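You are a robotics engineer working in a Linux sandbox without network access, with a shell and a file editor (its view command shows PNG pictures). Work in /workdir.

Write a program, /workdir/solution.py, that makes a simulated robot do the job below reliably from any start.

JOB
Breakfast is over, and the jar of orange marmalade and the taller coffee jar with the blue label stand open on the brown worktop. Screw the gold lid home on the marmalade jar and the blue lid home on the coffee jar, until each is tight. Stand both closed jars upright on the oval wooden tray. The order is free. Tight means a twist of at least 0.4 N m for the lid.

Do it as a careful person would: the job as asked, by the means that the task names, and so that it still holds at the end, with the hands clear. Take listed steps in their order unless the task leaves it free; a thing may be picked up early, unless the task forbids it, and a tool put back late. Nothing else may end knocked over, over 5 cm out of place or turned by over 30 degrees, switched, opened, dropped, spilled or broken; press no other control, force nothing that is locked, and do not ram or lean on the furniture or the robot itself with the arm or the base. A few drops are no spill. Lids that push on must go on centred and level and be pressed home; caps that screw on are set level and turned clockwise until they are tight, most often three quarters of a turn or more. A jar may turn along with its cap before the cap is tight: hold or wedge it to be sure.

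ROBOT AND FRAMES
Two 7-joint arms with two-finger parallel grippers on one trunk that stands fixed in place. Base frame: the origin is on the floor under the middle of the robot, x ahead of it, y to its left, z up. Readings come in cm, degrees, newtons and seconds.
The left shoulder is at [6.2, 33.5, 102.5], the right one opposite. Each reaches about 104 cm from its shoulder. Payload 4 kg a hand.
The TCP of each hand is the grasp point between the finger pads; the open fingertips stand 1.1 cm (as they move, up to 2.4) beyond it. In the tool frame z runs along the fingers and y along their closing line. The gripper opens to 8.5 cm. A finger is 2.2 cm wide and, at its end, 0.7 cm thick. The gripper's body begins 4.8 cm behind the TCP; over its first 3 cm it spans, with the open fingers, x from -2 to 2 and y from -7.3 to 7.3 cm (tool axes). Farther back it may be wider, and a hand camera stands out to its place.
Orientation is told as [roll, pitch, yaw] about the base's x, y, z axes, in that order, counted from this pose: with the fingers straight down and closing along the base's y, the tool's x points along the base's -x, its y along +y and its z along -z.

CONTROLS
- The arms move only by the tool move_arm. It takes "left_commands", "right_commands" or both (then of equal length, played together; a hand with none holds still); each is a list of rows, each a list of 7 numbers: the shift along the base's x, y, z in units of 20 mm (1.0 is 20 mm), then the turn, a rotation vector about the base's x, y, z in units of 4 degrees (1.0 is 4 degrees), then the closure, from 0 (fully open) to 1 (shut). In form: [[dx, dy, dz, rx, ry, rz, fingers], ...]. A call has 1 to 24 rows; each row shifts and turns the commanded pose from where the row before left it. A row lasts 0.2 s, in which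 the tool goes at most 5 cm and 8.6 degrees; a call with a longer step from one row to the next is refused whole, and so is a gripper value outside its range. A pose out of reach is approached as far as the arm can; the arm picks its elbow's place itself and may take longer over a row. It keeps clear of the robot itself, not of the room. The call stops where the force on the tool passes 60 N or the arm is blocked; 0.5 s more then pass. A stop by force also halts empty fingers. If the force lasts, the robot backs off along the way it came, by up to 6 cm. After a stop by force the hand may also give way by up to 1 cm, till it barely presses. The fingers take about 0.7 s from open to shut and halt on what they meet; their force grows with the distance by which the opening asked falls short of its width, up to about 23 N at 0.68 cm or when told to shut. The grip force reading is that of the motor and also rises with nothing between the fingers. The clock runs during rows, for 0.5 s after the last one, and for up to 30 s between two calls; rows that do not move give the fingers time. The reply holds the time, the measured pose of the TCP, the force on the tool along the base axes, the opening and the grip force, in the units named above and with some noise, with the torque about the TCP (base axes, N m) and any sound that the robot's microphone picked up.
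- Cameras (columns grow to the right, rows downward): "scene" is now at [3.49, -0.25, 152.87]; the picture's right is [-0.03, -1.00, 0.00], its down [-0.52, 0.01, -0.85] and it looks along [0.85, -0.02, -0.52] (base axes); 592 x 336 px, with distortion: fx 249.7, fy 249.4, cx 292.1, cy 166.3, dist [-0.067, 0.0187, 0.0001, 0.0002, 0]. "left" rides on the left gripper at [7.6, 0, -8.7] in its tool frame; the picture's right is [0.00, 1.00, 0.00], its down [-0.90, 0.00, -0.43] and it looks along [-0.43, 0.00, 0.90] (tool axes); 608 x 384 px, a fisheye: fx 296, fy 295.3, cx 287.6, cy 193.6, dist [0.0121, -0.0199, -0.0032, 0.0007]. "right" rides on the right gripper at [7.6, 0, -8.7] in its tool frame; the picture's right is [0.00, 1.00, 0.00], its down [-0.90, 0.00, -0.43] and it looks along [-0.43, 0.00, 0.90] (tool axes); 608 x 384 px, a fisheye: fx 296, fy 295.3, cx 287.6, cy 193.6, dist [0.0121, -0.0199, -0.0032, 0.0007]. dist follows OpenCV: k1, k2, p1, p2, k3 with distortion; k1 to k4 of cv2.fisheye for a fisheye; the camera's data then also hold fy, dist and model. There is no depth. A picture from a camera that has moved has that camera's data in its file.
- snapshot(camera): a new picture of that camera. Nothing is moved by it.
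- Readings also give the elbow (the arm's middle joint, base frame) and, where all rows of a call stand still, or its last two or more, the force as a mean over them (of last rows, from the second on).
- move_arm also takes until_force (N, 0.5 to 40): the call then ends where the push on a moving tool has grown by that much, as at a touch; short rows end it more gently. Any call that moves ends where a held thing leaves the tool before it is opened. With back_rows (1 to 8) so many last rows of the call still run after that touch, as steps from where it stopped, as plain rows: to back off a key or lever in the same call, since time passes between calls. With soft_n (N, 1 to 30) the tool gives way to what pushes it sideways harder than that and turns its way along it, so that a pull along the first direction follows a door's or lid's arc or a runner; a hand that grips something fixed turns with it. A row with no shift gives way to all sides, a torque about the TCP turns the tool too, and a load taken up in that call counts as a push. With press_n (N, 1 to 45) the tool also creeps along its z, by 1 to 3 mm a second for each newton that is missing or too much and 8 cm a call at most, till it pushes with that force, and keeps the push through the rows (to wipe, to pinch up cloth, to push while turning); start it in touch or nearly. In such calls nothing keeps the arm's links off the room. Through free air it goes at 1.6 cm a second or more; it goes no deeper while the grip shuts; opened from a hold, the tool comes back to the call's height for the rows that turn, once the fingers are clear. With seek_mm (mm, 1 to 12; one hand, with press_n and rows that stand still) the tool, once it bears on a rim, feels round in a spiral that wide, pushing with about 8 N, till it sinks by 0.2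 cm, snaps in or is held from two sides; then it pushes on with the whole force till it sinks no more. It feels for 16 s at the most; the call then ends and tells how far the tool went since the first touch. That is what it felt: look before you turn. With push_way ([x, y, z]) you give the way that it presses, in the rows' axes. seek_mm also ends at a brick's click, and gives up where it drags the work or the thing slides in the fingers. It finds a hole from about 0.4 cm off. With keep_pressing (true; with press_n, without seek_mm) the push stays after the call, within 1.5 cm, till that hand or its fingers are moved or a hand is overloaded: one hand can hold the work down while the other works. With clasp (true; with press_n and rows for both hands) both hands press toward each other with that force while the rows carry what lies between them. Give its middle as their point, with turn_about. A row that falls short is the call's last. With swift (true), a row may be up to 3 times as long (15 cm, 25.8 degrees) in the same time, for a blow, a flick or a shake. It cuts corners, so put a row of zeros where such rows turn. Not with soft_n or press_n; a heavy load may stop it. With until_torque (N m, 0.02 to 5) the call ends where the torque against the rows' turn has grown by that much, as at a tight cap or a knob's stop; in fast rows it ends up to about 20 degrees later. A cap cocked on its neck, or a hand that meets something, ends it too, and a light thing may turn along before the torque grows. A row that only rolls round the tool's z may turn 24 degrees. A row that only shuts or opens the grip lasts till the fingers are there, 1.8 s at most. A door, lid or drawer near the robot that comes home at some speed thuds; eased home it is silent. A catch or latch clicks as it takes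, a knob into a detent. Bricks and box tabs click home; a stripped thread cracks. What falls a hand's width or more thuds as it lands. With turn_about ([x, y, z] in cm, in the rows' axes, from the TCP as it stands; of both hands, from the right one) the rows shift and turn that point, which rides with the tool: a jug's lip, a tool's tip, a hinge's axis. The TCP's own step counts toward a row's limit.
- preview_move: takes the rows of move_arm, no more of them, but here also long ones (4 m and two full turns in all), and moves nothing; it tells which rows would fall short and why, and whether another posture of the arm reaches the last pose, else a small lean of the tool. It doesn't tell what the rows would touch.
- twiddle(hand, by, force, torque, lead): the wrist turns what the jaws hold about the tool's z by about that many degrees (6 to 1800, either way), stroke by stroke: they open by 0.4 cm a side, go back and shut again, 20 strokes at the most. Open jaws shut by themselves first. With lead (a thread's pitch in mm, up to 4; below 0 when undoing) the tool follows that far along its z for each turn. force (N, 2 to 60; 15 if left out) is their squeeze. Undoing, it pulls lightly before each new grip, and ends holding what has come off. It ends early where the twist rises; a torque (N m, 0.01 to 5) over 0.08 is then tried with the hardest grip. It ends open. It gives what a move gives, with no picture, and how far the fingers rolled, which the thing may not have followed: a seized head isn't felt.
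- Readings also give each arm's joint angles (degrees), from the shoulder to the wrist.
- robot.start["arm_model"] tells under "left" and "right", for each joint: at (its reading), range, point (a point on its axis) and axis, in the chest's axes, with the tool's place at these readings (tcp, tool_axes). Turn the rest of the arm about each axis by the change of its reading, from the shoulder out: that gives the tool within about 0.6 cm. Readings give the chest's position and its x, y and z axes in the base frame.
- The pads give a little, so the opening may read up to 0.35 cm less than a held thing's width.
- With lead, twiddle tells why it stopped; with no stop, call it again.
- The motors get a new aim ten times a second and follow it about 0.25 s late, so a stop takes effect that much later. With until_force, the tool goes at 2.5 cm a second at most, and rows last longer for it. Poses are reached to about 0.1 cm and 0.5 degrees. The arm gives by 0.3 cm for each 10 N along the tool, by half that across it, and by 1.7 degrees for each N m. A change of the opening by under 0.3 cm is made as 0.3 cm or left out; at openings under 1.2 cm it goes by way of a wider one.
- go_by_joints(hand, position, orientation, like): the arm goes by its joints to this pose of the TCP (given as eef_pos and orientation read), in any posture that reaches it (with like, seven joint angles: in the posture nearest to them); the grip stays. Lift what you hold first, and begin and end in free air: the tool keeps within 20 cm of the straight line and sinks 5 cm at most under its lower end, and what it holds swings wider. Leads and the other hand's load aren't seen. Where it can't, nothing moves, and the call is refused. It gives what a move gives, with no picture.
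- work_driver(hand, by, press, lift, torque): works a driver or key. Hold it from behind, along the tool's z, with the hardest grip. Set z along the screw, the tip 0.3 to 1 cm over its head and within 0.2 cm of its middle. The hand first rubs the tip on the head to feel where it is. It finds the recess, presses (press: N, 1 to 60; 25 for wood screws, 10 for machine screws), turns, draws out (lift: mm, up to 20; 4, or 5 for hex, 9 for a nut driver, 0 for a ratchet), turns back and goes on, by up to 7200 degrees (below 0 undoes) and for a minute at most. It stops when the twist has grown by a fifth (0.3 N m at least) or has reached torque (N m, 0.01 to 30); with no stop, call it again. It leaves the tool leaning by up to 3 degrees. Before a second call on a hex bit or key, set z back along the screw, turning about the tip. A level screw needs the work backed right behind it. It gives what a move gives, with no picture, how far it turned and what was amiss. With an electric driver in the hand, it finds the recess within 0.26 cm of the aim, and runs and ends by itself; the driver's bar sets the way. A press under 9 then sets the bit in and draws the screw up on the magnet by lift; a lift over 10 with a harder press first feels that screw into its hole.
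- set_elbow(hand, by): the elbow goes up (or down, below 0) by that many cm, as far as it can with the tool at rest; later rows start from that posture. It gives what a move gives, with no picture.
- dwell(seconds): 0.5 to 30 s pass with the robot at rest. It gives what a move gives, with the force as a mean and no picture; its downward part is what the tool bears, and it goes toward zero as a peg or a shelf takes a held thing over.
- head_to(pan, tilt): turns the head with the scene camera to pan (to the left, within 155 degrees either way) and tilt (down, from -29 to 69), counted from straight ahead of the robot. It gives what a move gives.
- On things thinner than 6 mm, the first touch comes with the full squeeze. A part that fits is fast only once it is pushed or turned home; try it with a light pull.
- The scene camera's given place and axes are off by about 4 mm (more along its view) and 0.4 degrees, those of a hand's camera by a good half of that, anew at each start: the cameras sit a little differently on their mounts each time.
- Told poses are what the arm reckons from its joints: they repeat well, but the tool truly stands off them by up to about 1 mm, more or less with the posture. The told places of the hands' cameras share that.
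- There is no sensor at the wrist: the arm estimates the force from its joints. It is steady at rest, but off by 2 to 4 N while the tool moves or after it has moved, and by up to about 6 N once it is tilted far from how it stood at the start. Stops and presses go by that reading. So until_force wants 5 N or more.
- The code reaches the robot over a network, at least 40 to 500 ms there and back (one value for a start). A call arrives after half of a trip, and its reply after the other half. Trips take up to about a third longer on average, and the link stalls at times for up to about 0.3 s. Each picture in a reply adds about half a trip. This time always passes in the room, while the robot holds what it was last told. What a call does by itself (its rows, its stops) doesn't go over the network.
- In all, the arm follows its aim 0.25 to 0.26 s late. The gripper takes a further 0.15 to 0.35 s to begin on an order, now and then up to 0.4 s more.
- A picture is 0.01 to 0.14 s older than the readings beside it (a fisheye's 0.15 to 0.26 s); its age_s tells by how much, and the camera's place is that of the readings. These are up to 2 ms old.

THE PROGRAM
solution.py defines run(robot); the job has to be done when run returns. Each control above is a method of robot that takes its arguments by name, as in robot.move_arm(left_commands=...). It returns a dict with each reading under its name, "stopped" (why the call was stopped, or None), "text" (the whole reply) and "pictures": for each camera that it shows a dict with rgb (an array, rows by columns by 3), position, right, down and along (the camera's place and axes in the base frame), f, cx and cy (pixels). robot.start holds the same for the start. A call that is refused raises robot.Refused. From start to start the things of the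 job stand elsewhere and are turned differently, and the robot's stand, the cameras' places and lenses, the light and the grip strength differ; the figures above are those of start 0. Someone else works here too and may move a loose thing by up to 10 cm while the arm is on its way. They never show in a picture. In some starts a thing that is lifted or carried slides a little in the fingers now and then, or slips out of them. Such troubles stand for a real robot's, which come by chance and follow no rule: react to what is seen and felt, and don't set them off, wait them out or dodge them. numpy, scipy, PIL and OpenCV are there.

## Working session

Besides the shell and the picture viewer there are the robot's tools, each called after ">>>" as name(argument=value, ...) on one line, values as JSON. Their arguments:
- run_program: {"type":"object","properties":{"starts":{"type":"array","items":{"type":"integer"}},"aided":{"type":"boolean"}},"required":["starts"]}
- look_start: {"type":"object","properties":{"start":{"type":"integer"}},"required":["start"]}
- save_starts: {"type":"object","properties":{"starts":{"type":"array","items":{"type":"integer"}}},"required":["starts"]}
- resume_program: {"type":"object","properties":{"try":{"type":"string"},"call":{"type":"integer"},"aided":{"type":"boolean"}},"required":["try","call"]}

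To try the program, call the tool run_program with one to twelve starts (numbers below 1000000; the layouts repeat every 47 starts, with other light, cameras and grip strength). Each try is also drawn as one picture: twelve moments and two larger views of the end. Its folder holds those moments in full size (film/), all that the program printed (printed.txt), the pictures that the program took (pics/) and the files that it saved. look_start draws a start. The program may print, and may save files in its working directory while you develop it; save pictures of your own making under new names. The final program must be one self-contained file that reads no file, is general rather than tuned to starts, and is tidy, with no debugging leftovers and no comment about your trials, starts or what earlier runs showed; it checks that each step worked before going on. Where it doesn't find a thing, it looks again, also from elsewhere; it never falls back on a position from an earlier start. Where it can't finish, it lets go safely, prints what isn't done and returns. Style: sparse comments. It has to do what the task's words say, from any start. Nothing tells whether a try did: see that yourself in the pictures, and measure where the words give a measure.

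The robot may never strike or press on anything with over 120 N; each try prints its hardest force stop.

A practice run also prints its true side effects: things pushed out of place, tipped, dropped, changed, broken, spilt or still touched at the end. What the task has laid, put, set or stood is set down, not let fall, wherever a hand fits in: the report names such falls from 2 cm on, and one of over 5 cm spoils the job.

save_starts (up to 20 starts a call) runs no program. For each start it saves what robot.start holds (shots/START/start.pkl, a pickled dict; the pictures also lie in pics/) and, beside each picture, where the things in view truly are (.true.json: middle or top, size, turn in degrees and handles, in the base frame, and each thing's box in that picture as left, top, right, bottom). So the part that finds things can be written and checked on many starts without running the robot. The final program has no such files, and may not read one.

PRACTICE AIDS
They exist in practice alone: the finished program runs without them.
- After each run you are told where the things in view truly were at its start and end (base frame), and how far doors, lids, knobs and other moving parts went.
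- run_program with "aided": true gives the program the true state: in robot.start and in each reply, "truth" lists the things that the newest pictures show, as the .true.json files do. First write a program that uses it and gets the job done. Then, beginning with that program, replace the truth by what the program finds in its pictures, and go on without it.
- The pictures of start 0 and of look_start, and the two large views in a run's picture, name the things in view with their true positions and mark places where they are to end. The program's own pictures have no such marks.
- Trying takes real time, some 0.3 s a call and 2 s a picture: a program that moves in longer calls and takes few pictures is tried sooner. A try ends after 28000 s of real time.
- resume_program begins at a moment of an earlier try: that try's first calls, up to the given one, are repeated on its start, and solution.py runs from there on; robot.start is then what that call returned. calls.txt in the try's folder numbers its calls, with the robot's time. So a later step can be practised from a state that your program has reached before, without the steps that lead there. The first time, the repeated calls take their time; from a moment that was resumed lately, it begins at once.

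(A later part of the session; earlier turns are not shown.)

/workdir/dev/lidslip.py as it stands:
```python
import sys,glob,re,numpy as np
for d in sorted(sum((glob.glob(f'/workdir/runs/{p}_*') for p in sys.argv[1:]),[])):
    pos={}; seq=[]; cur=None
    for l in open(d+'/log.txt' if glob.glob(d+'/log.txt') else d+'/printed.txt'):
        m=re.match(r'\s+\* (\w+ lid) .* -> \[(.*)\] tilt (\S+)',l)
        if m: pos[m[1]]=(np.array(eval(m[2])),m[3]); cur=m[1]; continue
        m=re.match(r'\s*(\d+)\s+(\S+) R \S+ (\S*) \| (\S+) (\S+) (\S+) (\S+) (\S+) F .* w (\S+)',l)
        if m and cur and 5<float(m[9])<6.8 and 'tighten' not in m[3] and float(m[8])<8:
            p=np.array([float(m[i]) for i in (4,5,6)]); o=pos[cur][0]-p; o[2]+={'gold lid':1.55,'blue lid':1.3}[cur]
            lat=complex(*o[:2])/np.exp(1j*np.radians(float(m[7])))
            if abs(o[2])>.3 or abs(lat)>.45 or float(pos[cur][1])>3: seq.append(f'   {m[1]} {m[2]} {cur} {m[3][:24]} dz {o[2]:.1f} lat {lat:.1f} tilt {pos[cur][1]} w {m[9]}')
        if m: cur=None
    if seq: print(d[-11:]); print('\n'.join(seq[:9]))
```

```bash
cd /workdir && python dev/scan.py 033 && python dev/lidslip.py 033; sed -n 1,140p runs/033_start48/log.txt | cut -c1-230
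```

```text
033_start13 [2, 5]
033_start14 [1, 1]
/033_start2 [2, 6]
033_start24 [1, 12] Setback: the right hand did not arrive (stopped in row 13 (right hand)
033_start25 [5, 1]
033_start34 [1, 1]
033_start48 [1, 1] Setback: the marmalade jar is not well between the fingers. Setback: the gold lid has slid in the fingers.
033_start52 [1, 1]
033_start57 [1, 2]
033_start58 [3, 1]
-shift AIM blue lid [(-0.62, 'start34'), (-0.57, 'start34'), (-0.45, 'start48')]
-shift AIM coffee jar [(-0.76, 'start58'), (-0.74, 'start58'), (-0.6, 'start14')]
-shift AIM gold lid [(-0.63, 'start34'), (-0.51, 'start57'), (-0.5, 'start25')]
-shift AIM marmalade jar [(-0.74, 'start48'), (-0.66, 'start48'), (-0.64, 'start58')]
-shift PIN blue lid [(-0.54, 'start58'), (-0.51, 'start48'), (-0.37, 'start13')]
-shift PIN coffee jar [(-0.75, 'start58'), (-0.66, 'start13'), (-0.65, 'start48')]
-shift PIN gold lid [(-0.85, 'start24'), (-0.57, 'start48'), (-0.39, 'start25')]
-shift PIN marmalade jar [(-1.17, 'start48'), (-0.68, 'start48'), (-0.62, 'start48')]
aim blue lid [(0.55, 'start52'), (0.55, 'start52'), (0.55, 'start58')]
aim coffee jar [(0.05, 'start48'), (0.08, 'start13'), (0.09, '_start2')]
aim gold lid [(0.09, 'start58'), (0.16, 'start57'), (0.27, 'start14')]
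aim marmalade jar [(0.12, 'start48'), (0.13, 'start48'), (0.15, 'start58')]
survey blue lid [(0.69, 'start34'), (0.77, 'start57'), (0.8, 'start34')]
survey coffee jar [(0.03, 'start58'), (0.06, 'start52'), (0.07, 'start52')]
survey gold lid [(0.46, 'start57'), (0.58, 'start34'), (0.6, 'start34')]
survey marmalade jar [(-0.03, 'start14'), (0.03, 'start57'), (0.05, 'start58')]
survey salt shaker [(0.02, 'start13'), (0.02, 'start13'), (0.04, 'start24')]
033_start13
   61 107.3 gold lid lower<seat<screw_on dz 0.1 lat -0.1-0.0j tilt 9 w 6.12
/033_start2
   129 185.7 gold lid arrive<move<close dz 0.6 lat 0.0+0.1j tilt 1 w 6.05
   131 187.7 gold lid arrive<move<seat dz 0.6 lat -0.1+0.0j tilt 1 w 6.05
   135 194.0 gold lid lower<seat<screw_on dz 0.7 lat -0.0+0.1j tilt 2 w 6.05
   137 201.3 gold lid turn<screw_on<close dz 0.6 lat 0.1-0.0j tilt 0 w 6.05
033_start24
   51 90.8 gold lid arrive<carry dz -2.6 lat 0.8-0.0j tilt 0 w 5.04
   107 168.4 gold lid arrive<move<close dz 0.5 lat -0.1+0.1j tilt 0 w 6.05
   108 169.9 gold lid arrive<move<close dz 0.5 lat -0.0+0.0j tilt 0 w 6.05
   110 171.8 gold lid arrive<move<seat dz 0.5 lat -0.1+0.0j tilt 1 w 6.05
   111 174.0 gold lid lower<seat<screw_on dz 0.5 lat -0.1+0.0j tilt 1 w 6.05
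   113 181.6 gold lid turn<screw_on<close dz 0.5 lat 0.1+0.1j tilt 0 w 6.05
033_start25
   150 250.9 blue lid grip<seize<carry dz -0.0 lat 0.5-0.0j tilt 0 w 6.55
   206 337.3 blue lid arrive<move<close dz 0.5 lat 0.1-0.1j tilt 0 w 6.47
   207 339.4 blue lid arrive<move<close dz 0.4 lat 0.1-0.0j tilt 0 w 6.47
   209 341.0 blue lid arrive<move<seat dz 0.5 lat 0.2+0.0j tilt 0 w 6.47
   210 343.1 blue lid lower<seat<screw_on dz 0.5 lat 0.1-0.0j tilt 0 w 6.47
   212 351.1 blue lid turn<screw_on<close dz 0.4 lat 0.2+0.1j tilt 1 w 6.47
033_start34
   28 53.9 blue lid lower<set_down<carry dz 0.4 lat 0.1-0.1j tilt 1 w 6.48
033_start48
   92 175.2 gold lid arrive<move<close dz 1.8 lat 0.1-0.1j tilt 0 w 6.01
   93 177.6 gold lid arrive<move<close dz 1.7 lat 0.2-0.1j tilt 0 w 6.01
   95 184.2 gold lid arrive<move<close dz 1.8 lat 0.0+0.1j tilt 1 w 6.01
   96 186.4 gold lid arrive<move<close dz 1.8 lat 0.1+0.1j tilt 1 w 6.01
   97 189.1 gold lid lower<close dz 1.7 lat -0.0+0.1j tilt 1 w 6.01
033_start52
   48 80.4 blue lid arrive<carry dz 0.5 lat 0.1-0.0j tilt 0 w 6.44
   49 82.1 blue lid arrive<carry dz 0.5 lat 0.1-0.0j tilt 0 w 6.44
   53 86.5 blue lid lower<set_down<carry dz 0.5 lat 0.1-0.1j tilt 0 w 6.44
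033_start58
   64 110.4 gold lid lower<seat<screw_on dz 0.3 lat -0.1+0.1j tilt 1 w 6.08
  1    9.0 L go_by_j fold | 65.05 23.00 110.00 -20.2 75.9 F -0.9 -1.1 -2.1 Tz -0.03 0.2 w 8.53 0.1 q 2 17 3 127 32 -43 -20 E 18 33 143
  2   17.3 R go_by_j fold | 56.99 -21.97 124.04 16.1 35.8 F 0.2 -0.4 0.0 Tz 0.02 0.48 w 8.53 0.0 q 27 4 19 78 -6 63 9 E 9 -32 144
  3   18.8 R head_to  | 56.98 -21.96 124.04 16.1 35.9 F 0.1 -0.4 0.1 Tz 0.01 0.49 w 8.53 0.0 q 27 4 19 78 -6 63 9 E 9 -32 144
  4   18.8 snap scene survey
  5   18.8 snap left survey
  6   18.8 snap right survey
  7   22.4 L move_ar arrive<move<survey | 59.95 8.02 110.08 -28.7 74.1 F -0.2 -1.4 -1.3 Tz -0.1 0.38 w 8.53 0.2 q 19 14 -2 127 12 -36 -8 E 16 30 143
  8   22.4 snap left survey
  9   24.9 L move_ar arrive<move<survey | 65.07 23.00 109.97 -20.2 76.3 F 0.9 -1.2 -3.1 Tz 0.0 0.23 w 8.53 0.1 q 0 17 2 127 31 -44 -19 E 18 33 143
 10   26.8 R move_ar arrive<move<survey | 66.99 -20.07 114.93 12.1 41.9 F 1.4 -0.2 0.8 Tz 0.13 0.36 w 8.53 0.0 q 25 15 18 85 -10 39 8 E 16 -29 143
 11   26.8 snap right survey
 12   29.2 R move_ar arrive<move<survey | 56.95 -21.93 124.07 15.7 36.3 F 1.5 -0.4 -2.0 Tz -0.03 0.34 w 8.53 0.1 q 26 3 17 78 -6 62 8 E 9 -32 144
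  SURVEY True 5 58.75 -32.25
    SEEN tray 78.75+13.35j err -0.25+0.35j ev 0.00
    SEEN marmalade jar 91.72-8.73j err -0.18+0.27j ev 0.32
    SEEN coffee jar 85.30-25.77j err -0.30+0.33j ev 0.12
    SEEN gold lid 67.62-5.76j err -0.38+0.24j ev 0.74
    SEEN blue lid 66.69-18.77j err -0.31+0.23j ev 1.04
    SEEN salt shaker 79.00+33.00j err 0.00+0.40j ev 0.70
  PLAN left marmalade jar [ 91.7  -8.7  90.5 -26.3  72. ] [ 63.8 -27.2  90.5 -46.5  72. ] True
 13   35.5 L move_ar arrive<move<approach | 82.25 -4.16 107.53 -26.0 72.0 F -0.1 -2.4 -1.8 Tz -0.12 0.42 w 8.53 0.0 q 28 43 4 79 8 -14 -10 E 31 20 133
 14   35.5 snap scene watch<approach<carry
 15   35.5 snap left watch<approach<carry
 16   35.5 snap right watch<approach<carry
 17   39.3 L move_ar arrive<move<approach | 82.45 -4.03 93.94 -26.4 71.8 F 0.9 -1.3 -1.5 Tz -0.12 0.26 w 8.53 0.1 q 30 55 7 83 6 -30 -10 E 36 17 127
 18   39.3 snap scene watch<approach<carry
 19   39.3 snap left watch<approach<carry
 20   39.3 snap right watch<approach<carry
    AIMEV marmalade jar 0.29 0.20
    AIM marmalade jar 91.42-8.83j err -0.48+0.17j shift 0.32
 21   43.0 L move_ar arrive<move<approach | 86.27 -6.35 92.29 -26.4 71.9 F -0.8 -1.0 -1.1 Tz -0.12 0.48 w 8.53 0.0 q 29 61 6 72 6 -24 -10 E 38 16 123
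 22   46.4 L move_ar arrive<move<approach | 91.40 -8.80 90.49 -26.4 71.9 F 0.2 -2.2 -1.6 Tz -0.11 0.33 w 8.53 0.1 q 28 69 5 54 7 -15 -11 E 41 15 117
 23   48.8 L move_ar grip<seize<carry | 91.43 -8.76 90.54 -26.0 72.0 F 0.8 -2.3 -1.6 Tz -0.11 0.29 w 7.16 20.7 q 28 69 6 54 6 -15 -11 E 41 15 117
        * marmalade jar [91.9, -9.0, 90.0] -> [74.8, -24.5, 90.7] tilt 0 yaw -158.0
 24   54.4 L move_ar arrive<carry<hold | 74.03 -23.83 93.01 -40.1 72.2 F 0.2 -1.2 -7.2 Tz -0.17 0.37 w 7.16 20.6 q 42 59 4 74 4 -25 -6 E 33 9 124
        * marmalade jar [74.8, -24.5, 90.7] -> [64.5, -28.0, 90.8] tilt 0 yaw -165.0
 25   57.4 L move_ar arrive<carry<hold | 63.85 -27.18 93.08 -46.8 71.9 F -0.5 -1.6 -7.2 Tz -0.16 0.3 w 7.16 21.3 q 48 54 4 86 4 -33 -6 E 29 8 127
 26   57.4 snap scene watch<carry<hold
 27   57.4 snap left watch<carry<hold
 28   57.4 snap right watch<carry<hold
        * marmalade jar [64.5, -28.0, 90.7] -> [64.6, -28.0, 89.9] tilt 0 yaw -164.0
 29   61.5 L move_ar lower<set_down<carry | 63.87 -27.26 92.26 -46.8 72.3 F -0.7 -2.1 -3.8 Tz -0.2 0.3 w 7.16 21.1 q 48 55 4 87 3 -34 -5 E 30 8 126 stopped in row 7 (left hand): the force on the tool changed by as much as was aske
 30   62.9 L move_ar grip<set_down<carry | 63.88 -27.26 92.29 -46.9 72.0 F -1.6 -1.4 -2.2 Tz -0.18 0.34 w 8.53 0.1 q 48 55 4 86 4 -34 -6 E 30 8 126
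 31   64.8 L move_ar set_down<carry<hold | 63.88 -27.25 92.27 -46.9 72.0 F -1.6 -1.4 -2.3 Tz -0.19 0.33 w 8.53 0.1 q 48 55 4 86 4 -34 -6 E 30 8 126
 32   67.0 L move_ar arrive<move<hold | 63.83 -27.21 90.73 -46.5 89.2 F -1.7 -2.5 -1.6 Tz -0.21 0.48 w 8.53 0.0 q 48 66 4 87 -0 -63 -4 E 32 5 119
 33   69.0 L move_ar grip<seize<hold | 63.85 -27.21 90.77 -46.5 89.1 F -1.9 -2.7 -1.8 Tz -0.21 0.57 w 7.16 20.9 q 48 66 4 87 0 -63 -4 E 32 4 119
 34   71.8 R move_ar arrive<move<pinpoint | 60.87 -34.13 107.47 66.0 0.2 F -0.1 0.8 -1.9 Tz 0.03 0.48 w 8.53 0.1 q 4 34 12 54 -7 92 72 E 30 -32 137
 35   71.8 snap right centre<pinpoint<_pin2
 36   77.3 R move_ar arrive<move<pinpoint | 59.42 -21.08 107.47 -53.9 -0.0 F -1.7 0.8 -1.6 Tz -0.08 0.33 w 8.53 0.1 q 29 36 36 56 -20 94 -54 E 28 -22 136
 37   77.3 snap right centre<pinpoint<_pin2
    PIN marmalade jar 64.61-28.16j err 0.01-0.16j shift 1.17
Setback: the marmalade jar is not well between the fingers.
 38   81.6 R move_ar arrive<move<rest | 56.96 -22.11 124.10 16.0 35.8 F 0.5 -0.9 -1.9 Tz -0.14 0.45 w 8.53 0.1 q 36 4 29 78 -7 63 9 E 9 -32 144
 39   83.1 L move_ar grip<rest | 63.83 -27.20 90.77 -46.6 89.3 F -1.3 -2.1 -2.5 Tz -0.15 0.45 w 8.53 0.0 q 48 66 4 87 0 -63 -4 E 32 4 119
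 40   85.1 L move_ar arrive<move<withdraw | 56.35 -19.16 90.93 -46.6 88.9 F -0.4 -2.2 -2.9 Tz -0.17 0.34 w 8.53 0.0 q 48 61 4 110 0 -80 -3 E 31 6 123
 41   87.2 L move_ar arrive<move<withdraw | 56.18 -19.24 107.54 -46.5 89.3 F -2.1 -1.7 -2.4 Tz -0.15 0.42 w 8.53 0.1 q 49 38 4 112 1 -60 -3 E 24 14 135
 42   90.4 L move_ar arrive<move<rest | 64.98 23.07 109.85 -20.3 76.1 F 0.1 -2.0 -2.1 Tz -0.11 0.49 w 8.53 0.0 q 13 17 17 127 35 -46 -24 E 18 31 143
 43   90.4 snap scene survey
 44   90.4 snap left survey
 45   90.4 snap right survey
 46   93.8 L move_ar arrive<move<survey | 60.00 7.89 110.07 -28.8 74.1 F -0.1 -1.0 -1.1 Tz -0.2 0.14 w 8.53 0.0 q 30 14 11 128 16 -37 -13 E 15 28 143
 47   93.8 snap left survey
 48   96.2 L move_ar arrive<move<survey | 65.03 23.01 109.92 -20.1 76.0 F -0.1 -2.4 -2.0 Tz -0.19 0.36 w 8.53 0.1 q 12 17 16 127 34 -46 -24 E 18 31 143
 49   98.0 R move_ar arrive<move<survey | 67.02 -20.00 114.86 12.2 42.0 F 0.5 -2.7 0.4 Tz 0.14 0.59 w 8.53 0.2 q 34 15 31 86 -17 40 14 E 16 -27 143
 50   98.0 snap right survey
 51  100.3 R move_ar arrive<move<survey | 56.97 -22.01 124.12 15.8 36.0 F -0.5 -1.8 1.1 Tz 0.02 0.58 w 8.53 0.1 q 38 4 31 78 -7 63 9 E 9 -32 145
  SURVEY True 5 58.75 -32.25
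    SEEN tray 78.75+13.35j err -0.25+0.35j ev 0.00
    SEEN marmalade jar 64.61-28.16j err 0.01-0.16j ev 0.22
    SEEN coffee jar 85.30-25.77j err -0.30+0.33j ev 0.11
    SEEN gold lid 67.62-5.76j err -0.38+0.24j ev 0.76
    SEEN blue lid 66.69-18.77j err -0.31+0.23j ev 0.99
    SEEN salt shaker 79.00+33.00j err 0.00+0.40j ev 0.70
  PLAN left marmalade jar [ 64.6 -28.2  90.5 -46.6  72. ] [ 63.8 -27.2  90.5 -46.5  72. ] True
 52  107.3 L move_ar arrive<move<approach | 57.42 -20.52 107.57 -46.3 71.9 F -2.0 -3.1 -3.2 Tz 0.04 0.56 w 8.53 0.0 q 50 31 6 102 6 -25 -8 E 20 17 138
 53  107.3 snap scene watch<approach<carry
 54  107.3 snap left watch<approach<carry
 55  107.3 snap right watch<approach<carry
 56  111.2 L move_ar arrive<move<approach | 57.43 -20.60 93.87 -46.8 72.0 F -1.4 -1.7 -2.3 Tz 0.04 0.49 w 8.53 0.1 q 51 47 8 107 4 -45 -8 E 26 9 131
 57  111.2 snap scene watch<approach<carry
 58  111.2 snap left watch<approach<carry
 59  111.2 snap right watch<approach<carry
    AIMEV marmalade jar 0.26 0.13
    AIM marmalade jar 64.18-27.66j err -0.42+0.34j shift 0.66
 60  114.9 L move_ar arrive<move<approach | 60.25 -23.52 92.37 -46.3 72.0 F -0.6 -0.4 -2.0 Tz 0.06 0.13 w 8.53 0.1 q 51 51 8 98 3 -41 -8 E 27 8 129
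 61  118.3 L move_ar arrive<move<approach | 64.15 -27.59 90.44 -46.9 72.2 F -1.9 -0.3 -2.0 Tz 0.06 0.49 w 8.53 0.1 q 50 58 7 85 5 -35 -9 E 30 6 125
 62  120.2 L move_ar grip<seize<carry | 64.22 -27.58 90.46 -46.8 72.2 F -1.1 -1.3 -1.6 Tz 0.05 0.46 w 7.16 21.2 q 50 58 7 85 5 -35 -9 E 30 6 125
        * marmalade jar [64.6, -28.0, 90.0] -> [64.2, -27.7, 92.5] tilt 0 yaw -164.0
 63  124.3 L move_ar arrive<carry<hold | 63.81 -27.25 93.08 -46.3 71.9 F -0.6 -1.3 -7.2 Tz 0.07 0.32 w 7.16 20.3 q 50 54 7 87 4 -33 -9 E 28 7 127
 64  124.3 snap scene watch<carry<hold
 65  124.3 snap left watch<carry<hold
 66  124.3 snap right watch<carry<hold
        * marmalade jar [64.2, -27.7, 92.5] -> [64.2, -27.7, 90.0] tilt 0 yaw -164.0
 67  129.7 L move_ar lower<set_down<carry | 63.85 -27.25 90.49 -46.3 72.0 F -0.9 -1.7 -4.7 Tz 0.08 0.35 w 7.16 20.8 q 50 57 7 86 3 -36 -8 E 29 6 125 stopped in row 11 (left hand): the force on the tool changed by as much as was as
 68  131.1 L move_ar grip<set_down<carry | 63.85 -27.26 90.52 -46.4 72.0 F -0.8 -1.1 -2.4 Tz 0.06 0.19 w 8.53 0.0 q 50 57 7 86 3 -36 -8 E 29 6 125
 69  132.9 L move_ar set_down<carry<hold | 63.85 -27.25 90.49 -46.4 72.0 F -0.8 -1.0 -2.3 Tz 0.07 0.18 w 8.53 0.2 q 50 57 7 86 3 -36 -8 E 29 6 125
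 70  135.2 L move_ar arrive<move<hold | 63.82 -27.20 90.83 -46.5 88.7 F -2.2 -1.9 -2.4 Tz 0.03 0.33 w 8.53 0.1 q 50 66 8 88 -1 -62 -7 E 31 4 120
 71  137.1 L move_ar grip<seize<hold | 63.83 -27.19 90.79 -46.4 88.7 F -2.4 -2.4 -1.4 Tz 0.04 0.38 w 7.16 20.5 q 50 66 8 88 -1 -62 -7 E 31 4 120
 72  140.0 R move_ar arrive<move<pinpoint | 60.85 -34.20 107.54 66.3 -0.1 F -1.4 0.6 -1.5 Tz -0.01 0.4 w 8.53 0.1 q 10 35 24 55 -13 93 76 E 30 -30 137
 73  140.0 snap right centre<pinpoint<_pin2
 74  145.5 R move_ar arrive<move<pinpoint | 59.46 -21.19 107.51 -53.9 0.3 F -0.5 0.5 -0.8 Tz -0.16 0.41 w 8.53 0.1 q 34 38 50 56 -28 96 -48 E 28 -19 135
 75  145.5 snap right centre<pinpoint<_pin2
    PIN marmalade jar 64.26-27.79j err 0.06-0.19j shift 0.68
 76  148.4 R move_ar arrive<move<pinpoint | 60.40 -1.98 107.54 -35.7 -0.1 F 0.2 0.6 0.0 Tz -0.18 0.42 w 8.53 0.0 q 37 52 42 23 -35 110 -57 E 33 -13 128
 77  148.4 snap right centre<pinpoint<_pin2
 78  153.9 R move_ar arrive<move<pinpoint | 65.70 -13.71 107.53 84.3 -0.1 F -1.4 1.2 -1.2 Tz 0.11 0.39 w 8.53 0.1 q 23 51 28 22 -23 109 72 E 37 -21 128
 79  153.9 snap right centre<pinpoint<_pin2
    PIN gold lid 68.05-6.14j err 0.05-0.14j shift 0.57
 80  157.2 R move_ar arrive<move<approach | 63.59 -8.07 107.51 39.1 0.0 F -0.2 1.0 0.6 Tz -0.05 0.39 w 8.53 0.1 q 29 52 32 22 -26 110 22 E 35 -17 128
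 81  157.2 snap scene watch<approach<close
 82  157.2 snap left watch<approach<close
 83  157.2 snap right watch<approach<close
 84  161.0 R move_ar arrive<move<approach | 67.99 -6.18 93.08 39.7 -0.2 F -1.1 0.7 -1.1 Tz -0.11 0.39 w 8.53 0.1 q 31 60 34 31 -29 93 25 E 38 -15 123
 85  161.0 snap scene watch<approach<close
 86  161.0 snap left watch<approach<close
 87  161.0 snap right watch<approach<close
    AIMEV gold lid 0.68 0.47
    AIM gold lid 67.72-5.97j err -0.28+0.03j shift 0.37
 88  164.7 R move_ar arrive<move<approach | 68.00 -6.16 88.97 39.2 0.2 F -0.3 0.0 -0.6 Tz 0.12 0.42 w 8.53 0.0 q 33 61 33 39 -28 85 26 E 37 -14 123
 89  166.5 R move_ar arrive<move<approach | 68.08 -6.12 87.10 39.2 -0.1 F -1.4 0.8 -0.6 Tz 0.02 0.41 w 8.53 0.1 q 32 62 32 39 -29 84 27 E 38 -14 122
 90  168.7 R move_ar grip<seize<close | 68.09 -6.12 87.15 39.2 -0.1 F -1.3 0.9 -0.5 Tz 0.02 0.38 w 6.04 20.5 q 32 62 32 39 -29 84 27 E 38 -14 122
 91  168.7 snap right centre<depth<_dp2
    DEPTH gold lid 0.14 true -0.10
        * gold lid [68.0, -6.0, 85.5] -> [64.1, -24.2, 107.7] tilt 0 yaw 6.0
 92  175.2 R move_ar arrive<move<close | 64.14 -24.36 107.50 135.3 0.1 F -0.1 1.4 -1.9 Tz -0.14 0.41 w 6.01 19.7 q 15 41 19 42 -13 98 133 E 33 -26 134
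        * gold lid [64.1, -24.2, 107.7] -> [64.1, -27.7, 98.4] tilt 0 yaw 27.0
 93  177.6 R move_ar arrive<move<close | 64.20 -27.85 98.24 155.4 0.1 F -1.0 -0.6 -1.6 Tz -0.04 0.43 w 6.01 19.7 q 13 41 17 59 -11 81 158 E 33 -27 134
 94  177.6 snap right centre<depth<_dp2
    DEPTH gold lid 1.93 true 1.81
        * gold lid [64.1, -27.7, 98.5] -> [65.4, -7.1, 101.5] tilt 1 yaw -89.0
 95  184.2 R move_ar arrive<move<close | 65.49 -7.21 101.28 39.7 0.0 F -0.6 1.3 -1.8 Tz -0.12 0.43 w 6.01 19.2 q 31 54 35 29 -28 100 25 E 36 -16 127
        * gold lid [65.4, -7.1, 101.5] -> [68.0, -6.0, 89.2] tilt 1 yaw -89.0
 96  186.4 R move_ar arrive<move<close | 68.03 -6.12 88.98 39.7 0.0 F -0.9 1.5 -1.8 Tz -0.06 0.42 w 6.01 19.8 q 32 61 33 38 -28 86 27 E 38 -14 122
        * gold lid [68.0, -6.0, 89.2] -> [68.0, -6.1, 87.0] tilt 1 yaw -89.0
 97  189.1 R move_ar lower<close | 68.08 -6.14 86.87 39.6 0.1 F -1.1 1.0 3.2 Tz -0.1 0.41 w 6.01 19.5 q 33 62 34 40 -30 83 28 E 38 -13 122
Setback: the gold lid has slid in the fingers.
        * gold lid [68.0, -6.1, 87.0] -> [68.0, -6.1, 85.5] tilt 0 yaw -90.0
 98  190.7 R move_ar grip<rest | 68.07 -6.15 86.64 39.6 0.1 F 0.2 1.2 0.0 Tz -0.05 0.42 w 8.49 0.0 q 33 62 34 41 -30 83 28 E 38 -13 122
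 99  192.3 R move_ar arrive<move<withdraw | 68.05 -6.15 91.66 39.7 -0.1 F -0.9 -0.3 -1.7 Tz -0.29 0.41 w 8.49 0.1 q 32 61 34 34 -29 90 26 E 38 -14 123
100  194.4 R move_ar arrive<move<withdraw | 63.55 -8.10 107.56 39.6 0.0 F -0.9 0.3 -1.4 Tz -0.11 0.41 w 8.49 0.1 q 29 52 33 22 -27 109 23 E 35 -17 128
```

```bash
cd /workdir && cp -r src /tmp/src_before_tidy && awk 'length>116 {print FILENAME":"FNR": "length}' src/*.py; python -m pyflakes --version 2>/dev/null; grep -h 'grip<tighten' runs/03[03]_*/log.txt runs/028_*/log.txt | awk '{for(i=1;i<=NF;i++) if($i=="w") print $(i+1)}' | sort | uniq -c; sed -n 60,85p runs/033_start24/log.txt | cut -c1-250
```

```text
src/p2_see.py:63: 124
src/p2_see.py:132: 118
src/p2_see.py:134: 122
src/p2_see.py:136: 121
src/p2_see.py:270: 120
src/p4_act.py:229: 121
      2 6.0
      1 6.01
      2 6.03
      3 6.04
      6 6.05
      2 6.07
      3 6.08
      2 6.09
      1 6.11
      5 6.12
      3 6.13
      1 6.43
      3 6.44
      2 6.45
      1 6.47
      5 6.48
      2 6.49
      3 6.52
      1 6.53
      5 6.55
      4 6.56
      2 6.57
      4 8.47
      3 8.48
      4 8.49
      4 8.5
     40 8.51
     25 8.52
     38 8.53
  PLAN right gold lid [ 62.9 -11.1  87.   51.5   0. ] [ 61.5 -13.8  87.   64.7   0. ] False
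 40   80.3 R move_ar arrive<move<approach | 62.87 -11.10 107.47 51.6 -0.1 F 0.3 0.9 -0.5 Tz 0.07 -0.21 w 8.52 0.0 q 24 46 12 32 -9 103 34 E 34 -21 132
 41   80.3 snap scene watch<approach<carry
 42   80.3 snap left watch<approach<carry
 43   80.3 snap right watch<approach<carry
 44   82.5 R move_ar arrive<move<approach | 62.98 -11.12 93.06 51.6 0.0 F 2.1 -0.5 -0.5 Tz 0.08 -0.19 w 8.52 0.0 q 27 46 13 58 -10 77 36 E 34 -20 131
 45   82.5 snap scene watch<approach<carry
 46   82.5 snap left watch<approach<carry
 47   82.5 snap right watch<approach<carry
    AIMEV gold lid 0.73 0.42
    AIM gold lid 63.00-10.94j err 0.00+0.06j shift 0.18
 48   84.6 R move_ar arrive<move<approach | 62.99 -10.94 89.07 51.5 0.0 F 0.7 -1.6 1.0 Tz -0.03 -0.18 w 8.52 0.0 q 27 48 13 61 -10 71 37 E 34 -19 130
 49   86.2 R move_ar arrive<move<approach | 63.03 -10.99 87.06 51.5 0.0 F 0.1 0.7 1.6 Tz 0.0 -0.17 w 8.52 0.1 q 27 50 12 63 -10 68 37 E 35 -19 130
 50   87.9 R move_ar grip<seize<carry | 63.04 -10.99 87.10 51.5 0.1 F 0.1 0.7 1.6 Tz -0.01 -0.17 w 6.12 30.6 q 27 50 12 63 -10 68 37 E 35 -19 130
        * gold lid [63.1, -11.1, 85.5] -> [62.5, -11.9, 85.5] tilt 0 yaw -79.0
 51   90.8 R move_ar arrive<carry | 62.04 -12.59 89.67 59.3 0.0 F 2.0 1.2 1.1 Tz 0.08 -0.14 w 5.04 0.1 q 25 46 10 65 -8 69 44 E 34 -21 132 stopped in row 13 (right hand): the held thing left the tool; the commanded pose is now th
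 52   92.5 R move_ar grip<set_down<carry | 62.07 -12.62 89.70 59.2 0.0 F 0.5 1.0 -0.1 Tz 0.06 -0.13 w 8.52 0.0 q 25 46 10 65 -8 69 44 E 34 -21 132
 53   94.1 R move_ar set_down<carry | 62.07 -12.62 89.70 59.2 0.0 F 0.4 1.1 -0.1 Tz 0.06 -0.11 w 8.52 0.0 q 25 46 10 65 -8 69 44 E 34 -21 132
Setback: the right hand did not arrive (stopped in row 13 (right hand): the held thing left the tool; the commanded pose is now the measured one).
 54   95.2 R move_ar arrive<move<withdraw | 62.01 -12.65 94.69 59.3 0.1 F -0.1 -1.1 -1.6 Tz 0.14 -0.22 w 8.52 0.1 q 25 44 10 60 -7 76 44 E 33 -21 133
 55   96.8 R move_ar arrive<move<withdraw | 62.12 -12.63 107.46 59.3 -0.2 F 0.5 0.6 0.4 Tz 0.02 -0.27 w 8.52 0.0 q 23 43 10 37 -7 100 42 E 33 -22 133
 56   99.3 R move_ar arrive<move<rest | 56.96 -21.99 124.03 16.3 36.1 F 1.8 -0.6 0.4 Tz 0.09 -0.37 w 8.52 0.1 q 23 4 14 78 -6 63 9 E 9 -32 144
 57   99.3 snap scene survey
 58   99.3 snap left survey
 59   99.3 snap right survey
 60  101.4 L move_ar arrive<move<survey | 59.97 7.97 109.95 -28.9 74.2 F -1.2 4.0 3.5 Tz 0.31 -0.27 w 8.52 0.2 q 18 15 -3 128 12 -37 -7 E 16 30 143
```

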